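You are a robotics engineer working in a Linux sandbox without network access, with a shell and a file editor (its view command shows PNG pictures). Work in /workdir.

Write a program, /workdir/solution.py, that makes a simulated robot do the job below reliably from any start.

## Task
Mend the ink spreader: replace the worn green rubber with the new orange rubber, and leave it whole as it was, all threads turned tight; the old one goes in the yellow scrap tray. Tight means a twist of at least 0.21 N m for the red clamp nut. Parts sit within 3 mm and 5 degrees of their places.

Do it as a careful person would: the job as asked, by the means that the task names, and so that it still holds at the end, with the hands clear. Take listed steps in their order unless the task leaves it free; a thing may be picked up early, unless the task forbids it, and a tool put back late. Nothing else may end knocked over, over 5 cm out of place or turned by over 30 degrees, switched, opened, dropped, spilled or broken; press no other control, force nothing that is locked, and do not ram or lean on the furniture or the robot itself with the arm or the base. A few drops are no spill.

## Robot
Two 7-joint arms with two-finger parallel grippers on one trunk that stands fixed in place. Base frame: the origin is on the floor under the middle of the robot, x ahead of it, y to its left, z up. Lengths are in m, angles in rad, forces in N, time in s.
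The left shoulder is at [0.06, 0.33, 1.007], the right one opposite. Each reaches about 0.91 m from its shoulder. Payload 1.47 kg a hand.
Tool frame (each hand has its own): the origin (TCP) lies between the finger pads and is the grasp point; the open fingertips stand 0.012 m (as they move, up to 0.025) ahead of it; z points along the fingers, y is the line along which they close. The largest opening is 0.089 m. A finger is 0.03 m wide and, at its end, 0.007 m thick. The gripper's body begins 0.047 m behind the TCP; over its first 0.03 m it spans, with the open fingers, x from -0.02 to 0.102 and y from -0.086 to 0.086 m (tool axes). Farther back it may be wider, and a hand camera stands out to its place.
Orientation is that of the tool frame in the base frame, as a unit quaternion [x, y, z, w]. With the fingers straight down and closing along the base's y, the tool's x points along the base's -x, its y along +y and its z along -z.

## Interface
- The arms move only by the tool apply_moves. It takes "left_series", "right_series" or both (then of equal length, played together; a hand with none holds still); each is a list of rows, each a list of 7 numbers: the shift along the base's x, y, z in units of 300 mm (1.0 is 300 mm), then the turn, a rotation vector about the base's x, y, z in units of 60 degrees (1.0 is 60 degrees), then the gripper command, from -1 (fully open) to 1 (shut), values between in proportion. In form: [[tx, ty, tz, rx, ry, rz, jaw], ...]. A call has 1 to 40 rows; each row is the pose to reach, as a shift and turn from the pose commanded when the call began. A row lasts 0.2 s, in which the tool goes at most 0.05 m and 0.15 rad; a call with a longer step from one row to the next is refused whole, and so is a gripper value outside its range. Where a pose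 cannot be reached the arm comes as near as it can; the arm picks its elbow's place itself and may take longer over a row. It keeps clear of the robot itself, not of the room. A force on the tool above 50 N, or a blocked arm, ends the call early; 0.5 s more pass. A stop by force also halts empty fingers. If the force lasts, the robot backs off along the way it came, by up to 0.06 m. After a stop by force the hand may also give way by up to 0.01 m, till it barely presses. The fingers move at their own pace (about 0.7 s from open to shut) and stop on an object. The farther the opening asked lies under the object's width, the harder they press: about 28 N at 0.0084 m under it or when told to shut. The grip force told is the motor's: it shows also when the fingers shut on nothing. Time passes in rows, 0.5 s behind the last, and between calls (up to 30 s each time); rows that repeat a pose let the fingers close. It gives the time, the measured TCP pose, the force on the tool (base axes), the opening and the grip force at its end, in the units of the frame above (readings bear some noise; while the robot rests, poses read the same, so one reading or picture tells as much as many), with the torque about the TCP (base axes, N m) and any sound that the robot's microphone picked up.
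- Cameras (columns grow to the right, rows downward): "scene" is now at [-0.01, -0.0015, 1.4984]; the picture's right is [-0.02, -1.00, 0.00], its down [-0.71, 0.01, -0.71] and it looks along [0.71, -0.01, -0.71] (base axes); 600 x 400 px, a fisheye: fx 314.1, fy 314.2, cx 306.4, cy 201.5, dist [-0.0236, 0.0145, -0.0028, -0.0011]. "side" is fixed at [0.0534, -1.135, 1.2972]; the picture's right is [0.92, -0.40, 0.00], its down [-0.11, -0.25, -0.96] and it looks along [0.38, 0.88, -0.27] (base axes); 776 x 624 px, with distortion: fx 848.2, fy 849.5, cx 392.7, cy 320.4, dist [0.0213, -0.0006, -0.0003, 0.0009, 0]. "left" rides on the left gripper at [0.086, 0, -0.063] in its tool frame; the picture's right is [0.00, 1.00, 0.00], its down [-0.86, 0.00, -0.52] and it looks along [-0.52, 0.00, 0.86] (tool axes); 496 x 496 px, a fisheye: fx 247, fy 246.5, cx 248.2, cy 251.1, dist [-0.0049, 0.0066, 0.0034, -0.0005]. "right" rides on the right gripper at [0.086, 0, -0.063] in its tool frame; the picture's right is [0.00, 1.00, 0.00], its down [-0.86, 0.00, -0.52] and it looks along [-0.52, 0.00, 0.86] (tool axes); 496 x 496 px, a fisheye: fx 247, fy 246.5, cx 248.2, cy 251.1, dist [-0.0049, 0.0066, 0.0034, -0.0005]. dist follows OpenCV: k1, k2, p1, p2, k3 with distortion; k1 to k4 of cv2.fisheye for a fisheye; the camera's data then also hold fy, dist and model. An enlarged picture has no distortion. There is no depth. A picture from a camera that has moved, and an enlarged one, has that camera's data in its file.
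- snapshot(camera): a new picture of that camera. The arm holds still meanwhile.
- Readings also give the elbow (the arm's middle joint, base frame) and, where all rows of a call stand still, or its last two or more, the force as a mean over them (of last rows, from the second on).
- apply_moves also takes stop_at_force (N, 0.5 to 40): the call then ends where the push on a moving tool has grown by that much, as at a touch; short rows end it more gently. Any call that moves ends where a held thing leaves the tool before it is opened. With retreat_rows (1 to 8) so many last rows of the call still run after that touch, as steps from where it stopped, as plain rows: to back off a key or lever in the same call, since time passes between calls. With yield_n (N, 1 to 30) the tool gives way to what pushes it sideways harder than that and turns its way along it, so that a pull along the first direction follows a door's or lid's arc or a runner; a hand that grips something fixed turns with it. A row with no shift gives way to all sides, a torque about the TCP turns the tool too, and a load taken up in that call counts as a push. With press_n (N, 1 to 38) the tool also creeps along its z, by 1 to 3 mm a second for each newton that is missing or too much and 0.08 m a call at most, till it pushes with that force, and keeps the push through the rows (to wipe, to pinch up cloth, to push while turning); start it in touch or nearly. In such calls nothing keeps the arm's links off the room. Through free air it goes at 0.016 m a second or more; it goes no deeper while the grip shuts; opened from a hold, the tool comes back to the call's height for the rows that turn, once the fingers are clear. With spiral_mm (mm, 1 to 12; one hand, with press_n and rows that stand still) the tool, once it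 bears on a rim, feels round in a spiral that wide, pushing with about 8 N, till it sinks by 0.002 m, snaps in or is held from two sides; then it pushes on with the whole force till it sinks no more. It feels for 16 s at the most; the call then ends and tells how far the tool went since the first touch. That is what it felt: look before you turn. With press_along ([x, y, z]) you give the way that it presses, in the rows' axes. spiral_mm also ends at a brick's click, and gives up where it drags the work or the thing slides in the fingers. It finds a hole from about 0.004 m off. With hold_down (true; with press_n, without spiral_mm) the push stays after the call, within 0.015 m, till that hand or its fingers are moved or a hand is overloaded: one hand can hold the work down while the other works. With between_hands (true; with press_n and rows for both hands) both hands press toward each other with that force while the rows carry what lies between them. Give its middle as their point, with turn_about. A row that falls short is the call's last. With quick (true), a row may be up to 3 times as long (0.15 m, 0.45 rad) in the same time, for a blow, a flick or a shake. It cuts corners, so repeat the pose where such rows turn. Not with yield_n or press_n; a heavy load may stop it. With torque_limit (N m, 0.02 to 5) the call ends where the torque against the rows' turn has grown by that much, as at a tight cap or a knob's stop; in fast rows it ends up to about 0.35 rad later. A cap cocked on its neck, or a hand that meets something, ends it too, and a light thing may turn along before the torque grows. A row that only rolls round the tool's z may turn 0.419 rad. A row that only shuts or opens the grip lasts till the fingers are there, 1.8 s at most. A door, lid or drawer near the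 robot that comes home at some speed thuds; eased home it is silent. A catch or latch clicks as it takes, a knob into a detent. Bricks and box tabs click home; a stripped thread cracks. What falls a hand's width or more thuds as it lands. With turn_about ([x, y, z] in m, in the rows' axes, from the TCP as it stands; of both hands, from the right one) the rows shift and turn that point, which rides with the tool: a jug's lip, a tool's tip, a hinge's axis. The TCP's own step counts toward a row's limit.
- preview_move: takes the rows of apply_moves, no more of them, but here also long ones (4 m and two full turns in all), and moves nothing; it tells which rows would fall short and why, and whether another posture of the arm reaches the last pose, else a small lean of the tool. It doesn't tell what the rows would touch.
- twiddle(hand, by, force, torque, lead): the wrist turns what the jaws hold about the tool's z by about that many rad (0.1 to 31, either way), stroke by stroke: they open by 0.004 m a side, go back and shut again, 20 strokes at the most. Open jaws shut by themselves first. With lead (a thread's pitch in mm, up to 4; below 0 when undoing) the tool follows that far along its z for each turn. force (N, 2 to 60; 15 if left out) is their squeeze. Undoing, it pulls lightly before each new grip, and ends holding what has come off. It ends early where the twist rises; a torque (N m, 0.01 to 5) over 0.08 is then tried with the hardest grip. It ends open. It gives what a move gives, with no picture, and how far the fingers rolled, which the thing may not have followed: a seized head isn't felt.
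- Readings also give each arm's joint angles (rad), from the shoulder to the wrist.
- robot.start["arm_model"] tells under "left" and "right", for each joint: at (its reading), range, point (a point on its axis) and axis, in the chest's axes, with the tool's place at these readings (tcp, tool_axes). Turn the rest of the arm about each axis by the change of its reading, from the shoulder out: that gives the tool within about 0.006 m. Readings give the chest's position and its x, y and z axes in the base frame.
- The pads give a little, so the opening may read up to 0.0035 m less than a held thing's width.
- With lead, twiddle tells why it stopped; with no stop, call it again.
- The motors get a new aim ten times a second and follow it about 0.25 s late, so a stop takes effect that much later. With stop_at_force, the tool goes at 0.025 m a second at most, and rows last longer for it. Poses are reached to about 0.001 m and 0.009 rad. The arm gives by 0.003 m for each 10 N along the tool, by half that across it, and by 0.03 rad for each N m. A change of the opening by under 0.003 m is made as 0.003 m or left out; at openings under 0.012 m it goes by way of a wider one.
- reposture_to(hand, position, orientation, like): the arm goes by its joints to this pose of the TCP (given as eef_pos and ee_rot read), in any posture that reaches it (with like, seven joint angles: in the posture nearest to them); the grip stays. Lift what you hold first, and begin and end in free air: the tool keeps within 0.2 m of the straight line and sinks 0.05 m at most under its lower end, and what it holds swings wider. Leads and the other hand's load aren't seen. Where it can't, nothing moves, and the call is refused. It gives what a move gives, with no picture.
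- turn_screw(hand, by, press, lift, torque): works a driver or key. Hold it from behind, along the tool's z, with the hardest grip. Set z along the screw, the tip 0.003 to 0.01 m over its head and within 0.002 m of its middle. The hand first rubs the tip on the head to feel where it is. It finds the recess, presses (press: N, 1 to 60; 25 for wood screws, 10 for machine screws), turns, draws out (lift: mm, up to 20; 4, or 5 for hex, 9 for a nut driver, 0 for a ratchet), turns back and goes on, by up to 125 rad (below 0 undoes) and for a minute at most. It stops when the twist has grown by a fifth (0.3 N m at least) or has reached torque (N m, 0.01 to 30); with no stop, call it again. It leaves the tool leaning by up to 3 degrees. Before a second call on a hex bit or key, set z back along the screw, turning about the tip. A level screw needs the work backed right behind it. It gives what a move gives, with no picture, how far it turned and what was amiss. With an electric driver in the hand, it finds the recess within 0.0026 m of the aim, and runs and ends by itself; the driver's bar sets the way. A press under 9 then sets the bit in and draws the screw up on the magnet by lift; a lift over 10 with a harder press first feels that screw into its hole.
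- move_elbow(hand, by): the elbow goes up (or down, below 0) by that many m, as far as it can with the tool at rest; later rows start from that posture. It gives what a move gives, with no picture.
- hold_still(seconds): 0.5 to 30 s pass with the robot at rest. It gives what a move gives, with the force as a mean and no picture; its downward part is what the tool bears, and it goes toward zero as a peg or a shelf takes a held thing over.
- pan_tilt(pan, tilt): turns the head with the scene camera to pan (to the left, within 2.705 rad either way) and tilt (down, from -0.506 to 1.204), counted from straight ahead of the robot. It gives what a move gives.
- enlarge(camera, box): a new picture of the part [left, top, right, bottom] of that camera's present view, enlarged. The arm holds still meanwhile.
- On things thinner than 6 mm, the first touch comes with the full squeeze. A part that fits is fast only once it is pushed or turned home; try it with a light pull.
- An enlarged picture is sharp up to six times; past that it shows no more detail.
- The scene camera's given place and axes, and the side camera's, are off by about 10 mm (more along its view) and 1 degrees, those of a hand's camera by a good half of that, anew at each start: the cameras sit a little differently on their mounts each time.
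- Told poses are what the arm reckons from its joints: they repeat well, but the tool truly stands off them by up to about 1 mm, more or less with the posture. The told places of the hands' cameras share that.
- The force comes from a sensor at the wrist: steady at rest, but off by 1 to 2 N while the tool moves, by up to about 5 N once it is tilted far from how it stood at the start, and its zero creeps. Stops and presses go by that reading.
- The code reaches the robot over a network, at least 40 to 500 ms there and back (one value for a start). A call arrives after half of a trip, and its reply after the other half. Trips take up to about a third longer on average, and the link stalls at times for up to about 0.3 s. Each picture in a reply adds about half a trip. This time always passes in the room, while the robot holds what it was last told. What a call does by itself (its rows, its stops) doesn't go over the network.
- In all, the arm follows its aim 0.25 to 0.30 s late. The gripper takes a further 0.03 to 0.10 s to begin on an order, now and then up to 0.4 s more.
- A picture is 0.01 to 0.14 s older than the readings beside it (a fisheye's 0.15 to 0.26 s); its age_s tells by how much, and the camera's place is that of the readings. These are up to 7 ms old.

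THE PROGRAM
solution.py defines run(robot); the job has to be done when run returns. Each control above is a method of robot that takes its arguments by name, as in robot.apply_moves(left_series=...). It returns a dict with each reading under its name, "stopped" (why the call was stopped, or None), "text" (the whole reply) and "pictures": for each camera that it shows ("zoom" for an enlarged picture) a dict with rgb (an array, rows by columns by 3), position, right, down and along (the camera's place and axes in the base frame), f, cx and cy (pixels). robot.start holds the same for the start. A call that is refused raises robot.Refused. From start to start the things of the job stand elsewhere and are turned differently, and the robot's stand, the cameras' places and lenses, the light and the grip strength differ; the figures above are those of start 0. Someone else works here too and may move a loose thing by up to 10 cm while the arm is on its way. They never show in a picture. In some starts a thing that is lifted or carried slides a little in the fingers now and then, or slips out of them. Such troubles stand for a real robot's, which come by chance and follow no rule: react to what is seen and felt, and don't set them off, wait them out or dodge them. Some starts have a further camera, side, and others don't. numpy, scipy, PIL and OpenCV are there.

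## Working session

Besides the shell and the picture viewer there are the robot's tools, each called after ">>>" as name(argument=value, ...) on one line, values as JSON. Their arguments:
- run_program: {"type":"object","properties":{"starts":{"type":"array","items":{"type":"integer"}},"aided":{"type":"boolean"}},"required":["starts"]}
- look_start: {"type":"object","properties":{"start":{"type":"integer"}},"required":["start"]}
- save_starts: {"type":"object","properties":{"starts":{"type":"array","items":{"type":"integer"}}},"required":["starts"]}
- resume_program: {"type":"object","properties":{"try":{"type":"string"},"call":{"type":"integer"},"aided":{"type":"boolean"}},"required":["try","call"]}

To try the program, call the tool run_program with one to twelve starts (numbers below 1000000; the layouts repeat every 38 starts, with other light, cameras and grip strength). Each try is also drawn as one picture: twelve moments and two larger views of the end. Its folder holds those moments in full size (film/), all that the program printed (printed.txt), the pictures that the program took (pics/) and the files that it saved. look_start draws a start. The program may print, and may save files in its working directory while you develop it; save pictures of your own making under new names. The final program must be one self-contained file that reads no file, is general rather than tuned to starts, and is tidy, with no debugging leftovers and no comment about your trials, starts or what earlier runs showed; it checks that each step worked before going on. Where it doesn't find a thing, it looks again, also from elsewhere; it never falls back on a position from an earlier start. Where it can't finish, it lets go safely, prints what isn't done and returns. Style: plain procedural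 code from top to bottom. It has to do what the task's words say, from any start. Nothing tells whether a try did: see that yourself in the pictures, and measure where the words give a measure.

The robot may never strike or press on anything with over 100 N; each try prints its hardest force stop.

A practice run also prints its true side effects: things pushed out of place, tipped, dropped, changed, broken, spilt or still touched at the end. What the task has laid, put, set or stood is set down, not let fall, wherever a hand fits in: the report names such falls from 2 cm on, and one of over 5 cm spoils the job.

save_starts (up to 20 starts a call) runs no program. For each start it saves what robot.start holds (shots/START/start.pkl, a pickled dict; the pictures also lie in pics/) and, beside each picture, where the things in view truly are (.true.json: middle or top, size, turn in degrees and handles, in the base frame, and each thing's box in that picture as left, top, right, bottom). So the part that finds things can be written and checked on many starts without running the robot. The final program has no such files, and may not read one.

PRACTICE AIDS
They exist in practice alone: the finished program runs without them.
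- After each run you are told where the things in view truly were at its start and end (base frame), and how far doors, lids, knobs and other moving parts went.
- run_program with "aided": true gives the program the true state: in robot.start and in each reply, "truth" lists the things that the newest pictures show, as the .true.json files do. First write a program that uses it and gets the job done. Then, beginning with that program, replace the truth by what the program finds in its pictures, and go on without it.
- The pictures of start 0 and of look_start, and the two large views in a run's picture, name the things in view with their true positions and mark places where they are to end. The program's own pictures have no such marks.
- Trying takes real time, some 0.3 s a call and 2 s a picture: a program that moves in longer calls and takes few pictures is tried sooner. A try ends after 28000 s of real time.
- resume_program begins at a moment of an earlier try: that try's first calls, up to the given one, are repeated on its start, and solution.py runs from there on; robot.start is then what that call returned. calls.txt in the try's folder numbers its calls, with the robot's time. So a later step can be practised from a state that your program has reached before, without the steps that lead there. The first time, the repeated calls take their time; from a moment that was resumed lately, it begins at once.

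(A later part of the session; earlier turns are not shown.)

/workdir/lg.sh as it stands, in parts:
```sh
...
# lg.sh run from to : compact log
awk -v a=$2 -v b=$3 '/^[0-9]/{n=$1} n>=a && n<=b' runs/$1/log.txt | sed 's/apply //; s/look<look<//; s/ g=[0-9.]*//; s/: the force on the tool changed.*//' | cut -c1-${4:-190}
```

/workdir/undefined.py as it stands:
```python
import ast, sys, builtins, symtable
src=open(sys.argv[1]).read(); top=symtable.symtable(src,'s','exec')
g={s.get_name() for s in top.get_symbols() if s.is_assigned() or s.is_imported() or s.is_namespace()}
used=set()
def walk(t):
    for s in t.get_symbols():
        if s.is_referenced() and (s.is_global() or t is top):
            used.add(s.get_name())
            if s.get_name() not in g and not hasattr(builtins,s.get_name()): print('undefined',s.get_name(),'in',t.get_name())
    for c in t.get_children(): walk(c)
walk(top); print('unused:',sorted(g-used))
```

```bash
cd /workdir; sed -n 1,42p runs/023_start771/log.txt | sed 's/apply //; s/look<look<//; s/ g=[0-9.]*//;s/: the force on the tool changed.*//' | cut -c1-230
```

```text
## STEP put the left nut on 0 0
1 travel<locate_holder<put_nut_on l t=538.2 p=[0.5874, -0.0357, 0.9739] yaw=90.0 pit=0.1 F=[0.0, -0.1, 0.1] T=[0.0, 0.0, 0.0] w=0.0648 q=[0.4, 0.7, 0.4, 1.1, -0.2, 1.4, -0.8]
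2 snaps locate_holder pic0
      truth: holder [0.624, -0.076, 0.868] -90/0; new [0.579, -0.076, 0.862] -90/0; bar [0.588, -0.076, 0.871] -90/0; nut [0.649, 0.009, 0.856] -175/0; nut [0.649, -0.16, 0.856] -45/0; old [0.59, -0.346, 0.858] -90/0; tray [0.591,
## holder [ 0.5871 -0.0776  0.    ] 0.8824 [ 0.5867 -0.0762 -0.0051] [1.     0.5278 1.     1.     0.625  0.75  ]
3 travel<locate_nut<pick_up_nut l t=542.3 p=[0.6492, 0.0701, 0.9242] yaw=90.0 pit=0.1 F=[-0.2, -0.1, 0.1] T=[0.01, -0.03, 0.0] w=0.0448 q=[0.2, 0.7, 0.4, 1.2, -0.2, 1.3, -1.0]
4 snaps locate_nut pic1
      truth: nut [0.732, 0.002, 0.856] -173/0
5 travel<locate_nut<pick_up_nut l t=544.4 p=[0.7067, 0.0718, 0.9244] yaw=89.9 pit=0.1 F=[-0.2, 0.0, 0.2] T=[-0.01, -0.03, 0.0] w=0.0448 q=[0.3, 1.0, 0.3, 0.7, -0.3, 1.5, -1.1]
6 snaps locate_nut pic2
7 travel<locate_nut<pick_up_nut l t=546.4 p=[0.685, 0.0242, 0.9241] yaw=89.9 pit=0.1 F=[-0.2, 0.3, 0.0] T=[-0.04, -0.03, 0.0] w=0.0448 q=[0.3, 1.0, 0.3, 0.7, -0.3, 1.5, -1.0]
8 snaps locate_nut pic3
## nut [ 0.5124  0.3374 -0.5974]
9 travel<need_in_reach<pick_up_nut l t=547.9 p=[0.6797, 0.0267, 0.9445] yaw=90.0 pit=0.1 F=[-0.2, 0.4, 0.2] T=[-0.06, -0.03, 0.01] w=0.0448 q=[0.3, 1.0, 0.3, 0.7, -0.3, 1.5, -1.0]
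10 travel<need_in_reach<pick_up_nut l t=550.0 p=[0.68, 0.0266, 0.9447] yaw=154.1 pit=-0.1 F=[-0.1, 0.1, 0.1] T=[-0.01, -0.01, 0.0] w=0.0137 q=[0.4, 0.9, 0.2, 0.7, -0.1, 1.5, 0.0]
11 need_in_reach<pick_up_nut<put_nut_on l t=551.8 p=[0.68, 0.0271, 0.9444] yaw=154.0 pit=29.8 F=[-0.2, 1.5, -0.4] T=[-0.19, -0.07, -0.06] w=0.0137 q=[0.3, 0.4, 0.2, 1.7, -0.1, 0.4, 0.1]
12 need_in_reach<pick_up_nut<put_nut_on l t=556.5 p=[0.7666, -0.0151, 0.9289] yaw=154.0 pit=29.8 F=[-0.3, 1.6, -0.3] T=[-0.22, -0.09, -0.06] w=0.0137 q=[0.4, 0.8, 0.1, 1.2, -0.2, 0.6, 0.1]
13 need_in_reach<pick_up_nut<put_nut_on l t=559.3 p=[0.7667, -0.0152, 0.8831] yaw=154.0 pit=29.8 F=[-0.3, 1.6, -0.2] T=[-0.21, -0.08, -0.06] w=0.0137 q=[0.4, 0.9, 0.1, 1.2, -0.2, 0.5, 0.1]
14 need_in_reach<pick_up_nut<put_nut_on l t=563.5 p=[0.6928, 0.0215, 0.8829] yaw=153.9 pit=29.9 F=[0.0, 1.4, -0.3] T=[-0.18, -0.05, -0.06] w=0.0137 q=[0.3, 0.6, 0.1, 1.7, -0.2, 0.3, 0.1]
## PRINT Trouble: the left nut lay out of reach.
15 set_jaws<release<let_go l t=564.5 p=[0.6929, 0.0213, 0.8828] yaw=153.9 pit=29.9 F=[0.0, 1.4, -0.3] T=[-0.18, -0.05, -0.06] w=0.0296 q=[0.3, 0.6, 0.1, 1.7, -0.2, 0.3, 0.1]
16 release<let_go l t=565.8 p=[0.6823, 0.0264, 0.9409] yaw=153.9 pit=29.9 F=[-0.4, 1.5, -0.6] T=[-0.21, -0.12, -0.06] w=0.0296 q=[0.3, 0.5, 0.2, 1.7, -0.2, 0.4, 0.1]
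17 travel<stand_by l t=566.8 p=[0.6808, 0.0265, 0.9454] yaw=153.9 pit=29.9 F=[0.1, 1.5, -0.6] T=[-0.2, -0.06, -0.07] w=0.0296 q=[0.3, 0.4, 0.2, 1.7, -0.1, 0.4, 0.1]
18 travel<stand_by l t=570.1 p=[0.4394, 0.3692, 1.0304] yaw=-179.7 pit=0.2 F=[0.0, 0.0, -0.1] T=[-0.01, -0.01, 0.0] w=0.0296 q=[-0.0, -0.3, -0.1, 2.2, -0.0, 1.3, -0.1]
19 travel<locate_holder<put_nut_on l t=573.3 p=[0.5866, -0.0367, 0.975] yaw=89.7 pit=0.2 F=[-0.3, 0.1, 0.0] T=[-0.02, -0.05, 0.0] w=0.0648 q=[0.4, 0.6, 0.3, 1.1, -0.2, 1.4, -0.9]
20 snaps locate_holder pic4
      truth: nut [0.676, 0.03, 0.856] -164/0
## holder [ 0.5867 -0.0762  0.    ] 0.8835 [ 0.5872 -0.0765 -0.0052] [1.     0.4583 0.75   1.     0.7917 0.7917]
21 travel<locate_nut<pick_up_nut l t=577.6 p=[0.7062, 0.0709, 0.9252] yaw=89.8 pit=0.2 F=[-0.1, 0.0, 0.1] T=[0.0, -0.03, 0.0] w=0.0448 q=[0.3, 1.0, 0.2, 0.7, -0.2, 1.5, -1.1]
22 snaps locate_nut pic5
23 travel<locate_nut<pick_up_nut l t=579.4 p=[0.676, 0.0891, 0.9255] yaw=89.8 pit=0.2 F=[0.1, 0.0, -0.2] T=[-0.01, 0.02, 0.01] w=0.0448 q=[0.2, 0.7, 0.3, 1.1, -0.2, 1.3, -1.1]
24 snaps locate_nut pic6
25 travel<locate_nut<pick_up_nut l t=581.5 p=[0.6762, 0.0291, 0.9253] yaw=89.8 pit=0.2 F=[-0.2, 0.2, 0.2] T=[-0.03, -0.03, 0.0] w=0.0448 q=[0.3, 0.9, 0.3, 0.9, -0.2, 1.4, -1.0]
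26 snaps locate_nut pic7
## nut [ 0.0991 -0.6037  1.1448]
27 travel<take_hold<grip_nut l t=583.3 p=[0.6761, 0.029, 0.9081] yaw=89.8 pit=0.2 F=[-0.1, -0.1, 0.1] T=[0.01, -0.02, 0.01] w=0.0448 q=[0.3, 0.9, 0.3, 0.9, -0.2, 1.4, -1.0]
28 hold_ rest<take_hold<grip_nut l t=584.5 p=[0.676, 0.0289, 0.908] yaw=89.8 pit=0.2 F=[-0.2, 0.1, -0.1] T=[-0.01, -0.03, 0.01] w=0.0448 q=[0.3, 0.9, 0.3, 0.9, -0.2, 1.4, -1.0]
29 take_hold<grip_nut<pick_up_nut l t=586.7 p=[0.6763, 0.0283, 0.878] yaw=89.8 pit=0.2 F=[0.1, 0.0, 0.2] T=[-0.01, 0.0, 0.0] w=0.0448 q=[0.3, 0.9, 0.3, 1.0, -0.2, 1.3, -1.0]
30 set_jaws<take_hold<grip_nut l t=588.1 p=[0.6762, 0.0281, 0.8781] yaw=89.8 pit=0.2 F=[0.0, 0.0, 0.2] T=[0.0, 0.0, 0.0] w=0.0307 q=[0.3, 0.9, 0.3, 1.0, -0.2, 1.3, -1.0]
31 lift_nut<pick_up_nut<put_nut_on l t=590.9 p=[0.6759, 0.0287, 0.9226] yaw=89.8 pit=0.2 F=[-0.1, 0.1, -0.3] T=[-0.01, -0.02, 0.0] w=0.0307 q=[0.3, 0.9, 0.3, 0.9, -0.2, 1.4, -1.0]
32 travel<set_nut_on<put_nut_on l t=592.5 p=[0.5873, 0.0298, 0.9225] yaw=89.8 pit=0.2 F=[0.0, 0.0, -0.2] T=[-0.01, -0.01, 0.0] w=0.0307 q=[0.3, 0.5, 0.3, 1.5, -0.2, 1.2, -1.0]
33 snaps set_nut_on pic8
```

```bash
cd /workdir && ls && ./build.py dev && wc -l solution.py src/*.py && ls runs | tail -5
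```

```text
S.py
__pycache__
build.py
build.sh
cal007.pkl
cal_test.py
e1.py
e2.py
e3.py
e4.py
e5.py
layouts.pkl
layouts.txt
lg.sh
lv.py
mkstate.py
mont.py
pics
runs
shots
solution.py
src
src_old1
start0
sv.py
t1.py
t10.py
t11.py
t12.py
t13.py
t14.py
t15.py
t16.py
t17.py
t18.py
t19.py
t2.py
t20.py
t21.py
t22.py
t23.py
t24.py
t25.py
t26.py
t3.py
t4.py
t5.py
t6.py
t7.py
t8.py
t9.py
undefined.py
vis.py
viz
xlib.py
unused: []
1423 solution.py
  1423 solution.py
   400 src/a_base.py
   153 src/a_edges.py
   220 src/b_prep.py
   269 src/c_strips.py
   252 src/d_nuts.py
    56 src/dev_head.py
    70 src/e_main.py
     9 src/state.py
    82 src/x1.py
    37 src/x2.py
    16 src/x3.py
    33 src/x4.py
    23 src/x5.py
  3043 total
022_start775
022_start777
022_start778
022_start782
023_start771
```

```bash
cd /workdir && cat build.py && cat src/dev_head.py && cat src/a_base.py
```

```text
#!/usr/bin/env python3
"""build.py dev [run stateNo [extra.py]] | final"""
import sys,re,base64,subprocess
parts=[open(f'/workdir/src/{f}.py').read() for f in 'a_base a_edges b_prep c_strips d_nuts e_main'.split()]
if sys.argv[1]=='final':
    s=''.join(parts)
    s=''.join(l for l in s.splitlines(True) if not l.lstrip().startswith('note('))
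else:
    s=parts[0]+open('/workdir/src/dev_head.py').read()+''.join(parts[1:])
    if len(sys.argv)>2:
        blob=base64.b64encode(open(f'/workdir/runs/{sys.argv[2]}/state{int(sys.argv[3]):02d}.pkl','rb').read()).decode()
        s=s.replace("    if not any(attempt(find_spreader, hand, job) for hand in (right, left)):","    start_at = restore(left, right, job)\n    if False:")
        s=s.replace("        note('STEP'","        if done < start_at: continue\n        if done == start_at and 'extra' in globals() and extra(left, right, job): return\n        note('STEP'")
        s+=f'''
def restore(left, right, job):
    import base64
    k, l, r, j = _pickle.loads(base64.b64decode({blob!r}))
    left.update(l); right.update(r); job.update(j)
    job['top'] = ({{x['name']: x for x in (PLATE, BAR, OLD, NEW)}}[job['top'][0]['name']], job['top'][1])
    return k
'''
        if len(sys.argv)>4: s+=open(sys.argv[4]).read()
    s+='\n\nrun = _wrap_run(run)\n'
open('/workdir/solution.py','w').write(s)
subprocess.run('cd /workdir; python3 -m py_compile solution.py && python3 undefined.py solution.py; wc -l solution.py',shell=True)
# ---- development wrapper
import time as _time, pickle as _pickle, builtins as _b, traceback as _tb
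_LOG = open('log.txt', 'w'); _VIEWS = []; _N = [0]; _LAST = {}
def note(*a):
    _LOG.write('## ' + ' '.join(np.array2string(x, precision=4, suppress_small=True) if isinstance(x, np.ndarray) else (f'{x:.4f}' if isinstance(x, float) else str(x)) for x in a) + '\n'); _LOG.flush()
def print(*a):
    _b.print(*a); note('PRINT', *a)
_NAMES = {'spreader holder':'holder','new orange rubber':'new','clamp bar':'bar','red clamp nut':'nut','worn green rubber':'old','yellow scrap tray':'tray','rubber stock board':'board'}
class _Proxy:
    def __init__(s, r): s._r = r; s.start = r.start; s.Refused = r.Refused; s.truth = r.start.get('truth'); s.clock = 0
    def __getattr__(s, name):
        def call(**kw):
            import sys
            who = []; f = sys._getframe(1)
            while f and len(who) < 7:
                who.append(f.f_code.co_name); f = f.f_back
            who = '<'.join([w for w in who if w not in ('play','move','run','_run','lift_to','<module>','_run_code','attempt','_run_module_as_main')][:3])
            r = getattr(s._r, name)(**kw); _N[0] += 1
            hs = [h for h in ('left','right') if h+'_series' in kw or kw.get('hand') == h] or ([_LAST['h']] if name == 'hold_still' and 'h' in _LAST else [])
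            line = f"{_N[0]} {name[:5]} {who}"
            s.clock = r.get('clock', s.clock)
            for h in hs:
                if h+'_eef_pos' not in r: continue
                _LAST['h'] = h
                m = Rotation.from_quat(r[h+'_ee_rot']).as_matrix()
                line += f" {h[0]} t={r['clock']} p={r[h+'_eef_pos']} yaw={np.degrees(np.arctan2(-m[1,0],-m[0,0])):.1f} pit={np.degrees(m[2,0]):.1f} F={r[h+'_wrist_force']} T={r[h+'_torque']} w={r[h+'_width']} g={r[h+'_grasp_force']} q={np.round(r[h+'_joint angles'],1).tolist()}"
            ex = [l[:200] for l in r['text'].split('\n') if not l.startswith(('clock','left_','right_','chest','head','left joints','right joints','taken')) and 'has an f' not in l]
            if ex: line += ' !! ' + ' | '.join(ex)
            if r.get('pictures'): line += f' pic{len(_VIEWS)}'
            _LOG.write(line + '\n')
            if r.get('truth') and r.get('pictures'):
                s.truth = r['truth']
                t = [f"{_NAMES[t['name']]} {t['centre']} {t['yaw']:.0f}/{t['tilt']}" for t in r['truth'] if t['name'] in _NAMES]
                new = [x for x in t if x not in _LAST.setdefault('t', set())]; _LAST['t'] |= set(t)
                if new: _LOG.write('      truth: ' + '; '.join(new) + '\n')
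            _LOG.flush()
            if r.get('pictures'): _VIEWS.append({'who': who, 'call': _N[0], 'truth': r.get('truth')})
            return r
        return call
_look = look
def look(hand, box=None):
    v = _look(hand, box)
    _VIEWS[-1].update({k: x for k, x in v.items() if k not in ('rgb', 'told')}, hand=hand['name'])
    return v
def _wrap_run(fn):
    def _run(robot):
        t0 = _time.time()
        try: fn(_Proxy(robot))
        except Exception: note(_tb.format_exc()); raise
        finally:
            _pickle.dump(_VIEWS, open('views.pkl', 'wb')); note('real', _time.time() - t0)
    return _run

def save_state(k, left, right, job):
    strip = lambda h: {a: b for a, b in h.items() if a not in ('robot', 'other')}
    _pickle.dump((k, strip(left), strip(right), job), open('state%02d.pkl' % k, 'wb')); return left['robot'].clock
"""Mend the ink spreader: swap the worn green rubber for the new orange one.

A flat part's pose is [x, y, yaw]: the point midway between its two holes (or studs) and
the bearing of its back, which for the holder is the side of the handle. A strip (the bar or
a rubber) has a lie: its pose, the height of its upper face and its slope towards its left end.
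Each hand works at its own end of the spreader. The record "job" holds where things were last seen.
"""
from contextlib import suppress

import cv2
import numpy as np
from scipy.optimize import least_squares
from scipy.spatial.transform import Rotation

# The spreader's build (m). Each hand corrects these heights by one touch.
BENCH = 0.85
RUBBER_THICK, BAR_THICK, NUT_THICK = 0.009, 0.008, 0.013
PLATE_TOP = BENCH + 0.008
RUBBER_TOP = PLATE_TOP + RUBBER_THICK
BAR_TOP = RUBBER_TOP + BAR_THICK
NUT_TOP = BAR_TOP + NUT_THICK
STUD_TOP = BENCH + 0.037
HANDLE_TOP = BENCH + 0.022
STOCK_TOP = BENCH + 0.025
TRAY_FLOOR, TRAY_RIM = BENCH + 0.004, BENCH + 0.025
STUD = 0.072                # a stud's distance from the middle
HALF_LENGTH = 0.110
HOLE_RADIUS, STUD_RADIUS, CHAMFER = 0.0045, 0.004, 0.0009
NUT_WIDTH = 0.031
WOOD = np.array([1.155, 1.0, 0.844])    # the handle's hue in ordinary light
LEAD = 0.00125 / (2 * np.pi)    # thread advance per rad
THREAD = 0.0076                 # a nut's way from the start of the thread to its seat

# The flat parts: how far their edges lie to the back of the line through their holes, and how
# faint their outline may be beside a stronger edge (the worn rubber's stains must not count).
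PLATE = {'name': 'the holder', 'colour': 'steel', 'front': -0.015, 'back': 0.015, 'thick': 0.008, 'faintest': 0.35}
BAR = dict(PLATE, name='the clamp bar', front=-0.013, back=0.013, thick=BAR_THICK)
NEW = dict(PLATE, name='the new rubber', colour='orange', front=-0.033, thick=RUBBER_THICK)
OLD = dict(NEW, name='the worn rubber', colour='green', faintest=0.99)

# The robot.
FULL_OPEN = 0.0888
CAMERA_PLACE = np.array([0.086, 0.0, -0.063])
CAMERA_AXES = np.array([[0.0, 1.0, 0.0], [-0.85604, 0.0, -0.51691], [-0.51691, 0.0, 0.85604]])
UP = np.array([0.0, 0.0, 1.0])
ELBOW_UP = [0.3, -0.35, -0.3, 2.2, -0.1, 1.3, 0.0]      # an arm's joint angles while it waits

# The way of working.
GRIP = 0.068                    # a strip is gripped this far from its middle
NUT_GRIP = 0.003                # the fingertips stay this far above a nut's underside
CARRY = STUD_TOP + 0.008        # the underside of what is carried just clears the studs
PARK_LEFT, PARK_BACK = 0.085, 0.06      # the nuts wait beside the handle, the bar on it
STROKE = 5.5                    # rad that one hand turns at a time
INNER, OUTER = np.radians([190, 272])   # between these yaws a hand is clear of the other at OUTER
AIMS = np.array([(0, 0), (15, 0), (-8, 13), (-8, -13), (8, 13), (8, -13), (-15, 0)]) / 10000   # tried round a stud
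TIGHT, TIGHT_ENOUGH = 0.33, 0.26        # N m, both with a margin over the 0.21 asked for


class Failed(Exception):
    """A step could not be done."""


# ---------------------------------------------------------------- geometry

def spot(pose, left=0.0, back=0.0, z=0.0):
    """The point that lies so far to the left and to the back of a pose, at height z."""
    c, s = np.cos(pose[2]), np.sin(pose[2])
    x, y = pose[0] + back * c - left * s, pose[1] + back * s + left * c
    return np.stack(np.broadcast_arrays(x, y, z), -1)


def pose_between(right, left):
    """The pose of a part from the places of its right and left hole."""
    return np.array([(right[0] + left[0]) / 2, (right[1] + left[1]) / 2,
                     np.arctan2(right[0] - left[0], left[1] - right[1])])


def wrap(angle):
    return (angle + np.pi) % (2 * np.pi) - np.pi


def gap(a, b):
    """Level distance between two points or poses."""
    return float(np.hypot(a[0] - b[0], a[1] - b[1]))


def at_height(point, z):
    return np.asarray(point, float)[..., :3] * [1, 1, 0] + UP * z


# ---------------------------------------------------------------- arms

def orientation(yaw, pitch=0.0):
    """Fingers down, turned by yaw; pitch raises the camera's side."""
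    return Rotation.from_euler('ZY', [yaw, np.pi + pitch])


def new_hand(robot, name):
    """A hand's record: what it was last told, its last reading, its calibration and its load.

    "undone" is how far above its seat the hand's nut is, or None while it is off the thread.
    """
    hand = {'robot': robot, 'name': name, 'side': 1 if name == 'left' else -1,
            'reply': robot.start, 'width': FULL_OPEN, 'yaw': 0.0, 'pitch': 0.0,
            'load': None, 'mount': np.zeros(7), 'gains': np.ones(3), 'shifts': [], 'rise': 0.0, 'unloaded': 0.0,
            'nut': 'the %s nut' % name, 'undone': 0.0}
    hand['shoulder'] = np.array([0.06, 0.33 * hand['side'], 1.007])
    if reading(hand, 'joint angles')[6] > 0:    # the wrist is wound the other way round
        hand['yaw'] = hand['side'] * 2 * np.pi
    take_present_pose(hand)
    return hand


def reading(hand, what):
    return np.array(hand['reply'][hand['name'] + '_' + what], float)


def take_present_pose(hand):
    """Go on from where the hand is, after a call that did not end where it was sent."""
    hand['pos'] = reading(hand, 'eef_pos')
    hand['rot'] = Rotation.from_quat(reading(hand, 'ee_rot'))
    x_axis = hand['rot'].as_matrix()[:, 0]
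    hand['yaw'] += wrap(np.arctan2(-x_axis[1], -x_axis[0]) - hand['yaw'])


def row(shift, turn, width):
    return [float(v) for v in (*(np.asarray(shift) / 0.3), *(np.asarray(turn) / (np.pi / 3)),
                               1 - 2 * width / FULL_OPEN)]


def play(hand, rows, **options):
    """Run rows, and make sure that what the hand carries is still in it."""
    hand['reply'] = hand['robot'].apply_moves(**{hand['name'] + '_series': rows}, **options)
    if hand['load'] and not holds(hand, hand['load']['width']):
        raise Failed('%s slipped from the fingers' % hand['load']['name'])
    return hand['reply']['stopped']


def move(hand, pos=None, yaw=None, pitch=None, width=None, step=0.045, guard=None, pause=0):
    """Go straight to a pose. With guard (N) it ends at a touch. Returns whether it got there."""
    pos = hand['pos'] if pos is None else np.asarray(pos, float)
    yaw = hand['yaw'] if yaw is None else yaw
    pitch = hand['pitch'] if pitch is None else pitch
    if abs(yaw - hand['yaw']) > 3.0 and not move(hand, (pos + hand['pos']) / 2, (yaw + hand['yaw']) / 2,
                                                 pitch, width, step, guard):
        return False
    hand['width'] = hand['width'] if width is None else width
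    shift = pos - hand['pos']
    turn = (orientation(yaw, pitch) * hand['rot'].inv()).as_rotvec()
    options = {'stop_at_force': guard} if guard else {}
    if not guard and hand['width'] > 0 and np.linalg.norm(turn) > 0.5:
        options['quick'] = True
    turn_step = 0.3 if 'quick' in options else 0.14
    count = int(np.ceil(max(np.linalg.norm(shift) / step, np.linalg.norm(turn) / turn_step, 1)))
    count = min(count, 40 - pause)
    rows = [row(shift * k / count, turn * k / count, hand['width']) for k in range(1, count + 1)]
    stopped = play(hand, rows + rows[-1:] * pause, **options)
    start = hand['pos']
    hand.update(pos=pos, yaw=yaw, pitch=pitch, rot=orientation(yaw, pitch))
    now = reading(hand, 'eef_pos')
    if stopped and guard and np.linalg.norm(turn) < 0.02 and shift.any():
        hand['pos'] = start + shift * ((now - start) @ shift) / (shift @ shift)
    elif stopped or np.linalg.norm(now - pos) > 0.008:
        take_present_pose(hand)
        return False
    return not stopped


def lift_to(hand, z, **options):
    return move(hand, at_height(hand['pos'], z), **options)


def set_jaws(hand, width):
    """Open to a width, or shut hard with 0. Returns the opening that results."""
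    move(hand, width=width)
    return float(reading(hand, 'width'))


def holds(hand, width):
    return abs(reading(hand, 'width') - width) < 0.005 and reading(hand, 'grasp_force') > 5


def settle(hand, pos, yaw, pitch=0.0):
    """Go to a pose and take out what the arm falls short of it."""
    move(hand, pos, yaw, pitch, pause=2)
    for _ in range(4):
        short = at_height(pos - reading(hand, 'eef_pos'), 0)
        turn = (orientation(yaw, pitch) * Rotation.from_quat(reading(hand, 'ee_rot')).inv()).as_rotvec()[2]
        if np.linalg.norm(short) < 0.0006 and abs(turn) < 0.005:
            break
        move(hand, hand['pos'] + np.clip(short, -0.001, 0.001) * 0.7,
             hand['yaw'] + np.clip(turn, -0.01, 0.01) * 0.7, pause=1)


def rest(hand):
    """Hold still. Returns the upward force on the tool and the torque about it."""
    hand['reply'] = hand['robot'].hold_still(seconds=0.5)
    return float(reading(hand, 'wrist_force')[2]), reading(hand, 'torque')


def facing(hand, pose):
    """The hand's yaw for working at its end of a part: jaws across it, camera over its middle."""
    middle = hand['side'] * np.radians(165)
    return middle + wrap(pose[2] + hand['side'] * np.pi / 2 - middle)


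def tool_height(hand, tips, width):
    """The TCP height that puts the fingertips at a height; they reach out as they close."""
    ahead = np.interp(width, [0.0, 0.02, 0.03, 0.04, 0.05, 0.06, 0.07, 0.089],
                      [0.0248, 0.0258, 0.0254, 0.0246, 0.0232, 0.0216, 0.0194, 0.012])
    return tips + ahead + hand['rise']


def reach_limit(z):
    """How far from its shoulder, measured level, an upright tool can work at height z."""
    return 0.076 + np.sqrt(0.642 ** 2 - (z + 0.247 - 1.007) ** 2)


def in_reach(hand, pos):
    """The nearest point to pos at the same height that the upright tool reaches."""
    share = min(1.0, reach_limit(pos[2]) / gap(pos, hand['shoulder']))
    return at_height(hand['shoulder'] + (np.asarray(pos) - hand['shoulder']) * share, pos[2])


def travel(hand, pos, yaw, width=None, height=BENCH + 0.095):
    """Go over the things on the bench to a pose above them, and come to rest there."""
    pos = in_reach(hand, pos)
    if gap(pos, hand['pos']) > 0.004 and hand['pos'][2] < min(height, pos[2]) - 0.002:
        move(hand, in_reach(hand, at_height(hand['pos'], min(height, pos[2]))))
    if not move(hand, pos, yaw, 0.0, width, pause=2):
        raise Failed('the %s hand cannot get to its place' % hand['name'])


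def stand_by(hand):
    """Rise and wait on the hand's own side, out of the other's way, with the shoulder unwound."""
    place, yaw = np.array([0.44, 0.37 * hand['side'], BENCH + 0.18]), hand['side'] * np.pi
    if np.linalg.norm(hand['pos'] - place) > 0.01:
        travel(hand, place, yaw)
    if abs(reading(hand, 'joint angles')[0]) > 0.8:
        with suppress(hand['robot'].Refused):
            hand['reply'] = hand['robot'].reposture_to(hand=hand['name'], position=place.tolist(), like=ELBOW_UP,
                                                       orientation=orientation(yaw).as_quat().tolist())
            take_present_pose(hand)


# ---------------------------------------------------------------- cameras

def mounted(told, mount):
    """A camera with its mount's shift, turn and focal error taken out."""
    return dict(told, place=told['place'] + mount[:3] @ told['axes'],
                axes=Rotation.from_rotvec(mount[3:6]).as_matrix() @ told['axes'],
                f=told['f'] * (1 + mount[6]), fy=told['fy'] * (1 + mount[6]))


def look(hand, box=None):
    """A picture of the resting hand's camera, placed in the frame of that arm's readings."""
    if box is None:
        picture = hand['robot'].snapshot(camera=hand['name'])['pictures'][hand['name']]
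    else:
        picture = hand['robot'].enlarge(camera=hand['name'], box=box)['pictures']['zoom']
    axes = np.array([picture['right'], picture['down'], picture['along']])
    tool_axes = axes.T @ CAMERA_AXES
    tool_place = np.array(picture['position']) - tool_axes @ CAMERA_PLACE
    hand['shifts'].append(tool_place - reading(hand, 'eef_pos'))
    shift = np.median(hand['shifts'][-9:], axis=0)
    fisheye = picture.get('model') == 'fisheye'
    corner = 0.5 if fisheye else 0.0    # the fisheye's centre is counted from the first pixel's corner
    told = {'rgb': (picture['rgb'] * hand['gains']).astype(np.float32), 'place': picture['position'] - shift,
            'axes': axes, 'f': picture['f'], 'fy': picture.get('fy', picture['f']),
            'cx': picture['cx'] - corner, 'cy': picture['cy'] - corner,
            'dist': picture['dist'] if fisheye else None,
            'tool_place': tool_place - shift, 'tool_axes': tool_axes}
    return dict(mounted(told, hand['mount']), told=told)


def project(view, points):
    """The pixels at which points are seen."""
    ray = (np.asarray(points) - view['place']) @ view['axes'].T
    if view['dist'] is None:
        scale = 1 / np.maximum(ray[..., 2], 1e-6)
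    else:
        radius = np.hypot(ray[..., 0], ray[..., 1]) + 1e-12
        angle = np.arctan2(radius, ray[..., 2])
        scale = angle * np.polyval([*view['dist'][::-1], 1], angle ** 2) / radius
    return np.stack([view['cx'] + view['f'] * scale * ray[..., 0],
                     view['cy'] + view['fy'] * scale * ray[..., 1]], -1)


def colours(view, points):
    """The colours seen at a two-dimensional array of points; black outside the picture."""
    pixels = project(view, points).astype(np.float32)
    return cv2.remap(view['rgb'], pixels[..., 0], pixels[..., 1], cv2.INTER_LINEAR)


def plane_grid(centre, z, half, cell):
    """A level square of points: rows run along x, columns along y."""
    steps = np.arange(-round(half / cell), round(half / cell) + 1) * cell
    return spot([centre[0], centre[1], 0.0], steps[None, :], steps[:, None], z)


def ramp(value, low, high):
    return np.clip((value - low) / (high - low), 0, 1)


def colour_match(rgb, colour):
    """How well each pixel has a part's colour, from 0 to 1."""
    r, g, b = rgb[..., 0], rgb[..., 1], rgb[..., 2]
    if colour == 'red':
        return ramp((r - g - np.maximum(g - b, (b - g) / 2)) / (r + 25), 0.08, 0.2)
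    if colour == 'green':
        return ramp((g - np.maximum(r, b)) / (g + 25), 0.02, 0.1)
    if colour == 'steel':
        return ramp(np.ptp(rgb, axis=-1) / (g + 25), 0.4, 0.25) * ramp(g, 25, 50)
    warmth = (r - b) / (r + 25)
    yellowness = (g - b) / np.maximum(r - b, 1)
    if colour == 'orange':
        return ramp(warmth, 0.25, 0.4) * ramp(yellowness, 0.1, 0.25) * ramp(r, 70, 110)
    if colour == 'yellow':
        return ramp(warmth, 0.18, 0.3) * ramp(yellowness, 0.52, 0.66)
    return ramp(warmth, 0.04, 0.14) * ramp(warmth, 0.6, 0.5) * ramp(yellowness, 0.1, 0.3) * ramp(r, 50, 80)


def find_patch(view, colour, size, z, centre, half, turn=np.pi / 2):
    """The best rectangle (length, width) of a colour at a height: (pose of its middle, score)."""
    cell = 0.002
    grid = plane_grid(centre, z, half, cell)
    match = colour_match(colours(view, grid), colour).astype(np.float32)
    kernel_grid = plane_grid([0, 0], 0, np.hypot(*size) / 2 + 0.02, cell)
    best, best_score = None, -1.0
    for yaw in np.arange(-turn, turn, np.radians(2.5)):
        back = kernel_grid[..., 0] * np.cos(yaw) + kernel_grid[..., 1] * np.sin(yaw)
        left = kernel_grid[..., 1] * np.cos(yaw) - kernel_grid[..., 0] * np.sin(yaw)
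        outside = np.maximum(abs(left) - size[0] / 2, abs(back) - size[1] / 2)
        inner, border = outside < 0, (outside >= 0) & (outside < 0.016)
        kernel = (inner / inner.sum() - border / border.sum()).astype(np.float32)
        score = cv2.filter2D(match, -1, kernel, borderType=cv2.BORDER_CONSTANT)
        peak = np.unravel_index(score.argmax(), score.shape)
        if score[peak] > best_score:
            best, best_score = np.array([*grid[peak][:2], yaw]), float(score[peak])
    return best, best_score


def nut_hole(view, point):
    """The middle of the hole in a nut's upper face, from a point near it; None if not seen."""
    point = np.array(point, float)
    for _ in range(3):
        grid = plane_grid(point, point[2], 0.011, 0.00025)
        radius = np.linalg.norm(grid - point, axis=-1)
        rgb = colours(view, grid)
        red = rgb[..., 0] - (rgb[..., 1] + rgb[..., 2]) / 2
        face = np.median(red[(radius > 0.0065) & (radius < 0.010)])
        hole = np.percentile(red[radius < 0.0045], 50)
        weight = ramp((face - red) / max(face - hole, 8), 0.25, 0.75) * (radius < 0.0075)
        if weight.sum() < 100:
            return None
        point = (grid * weight[..., None]).sum((0, 1)) / weight.sum()
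    diameter = 2 * np.sqrt(weight.sum() / np.pi) * 0.00025
    return point if 0.0068 < diameter < 0.011 else None


def find_nuts(view, z, centre, half):
    """The middles of the red nuts whose upper faces lie at about that height, best first."""
    grid = plane_grid(centre, z, half + 0.02, 0.001)
    rgb = colours(view, grid)
    match = colour_match(rgb, 'red')
    brightest = cv2.dilate(rgb[..., 0] * match, np.ones((21, 21), np.uint8))
    match = match * ramp(rgb[..., 0] / (brightest + 1), 0.35, 0.55)
    radius = np.linalg.norm(plane_grid([0, 0], 0, 0.022, 0.001), axis=-1)
    face, hole, around = (radius > 0.006) & (radius < 0.0145), radius < 0.003, (radius > 0.018) & (radius < 0.022)
    kernel = face / face.sum() - 0.4 * hole / hole.sum() - 0.5 * around / around.sum()
    score = cv2.filter2D(match, -1, kernel.astype(np.float32), borderType=cv2.BORDER_CONSTANT)
    nuts = []
    while score.max() > 0.48:
        peak = grid[np.unravel_index(score.argmax(), score.shape)]
        score[np.linalg.norm(grid - peak, axis=-1) < 0.025] = 0
        middle, quality = nut_hole(view, peak), 1.0
        if middle is None:
            middle, quality = nut_face(view, peak, 0.005)
        if quality > 0.45:
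            nuts.append(middle)
    return nuts


def handle_colours(view, pose):
    return colours(view, plane_grid(spot(pose, 0, 0.052), HANDLE_TOP, 0.02, 0.002))


def find_whole_spreader(view, centre, half):
    """The pose of the assembled spreader from its two nuts and the handle behind them."""
    nuts = sorted(find_nuts(view, NUT_TOP, centre, half), key=lambda nut: nut[1])
    best, best_share = None, 0.3
    for i, right in enumerate(nuts):
        for left in nuts[i + 1:]:
            if abs(gap(right, left) - 2 * STUD) < 0.016:
                pose = pose_between(right, left)
                share = colour_match(handle_colours(view, pose), 'wood').mean()
                if share > best_share:
                    best, best_share = pose, share
    return best
```

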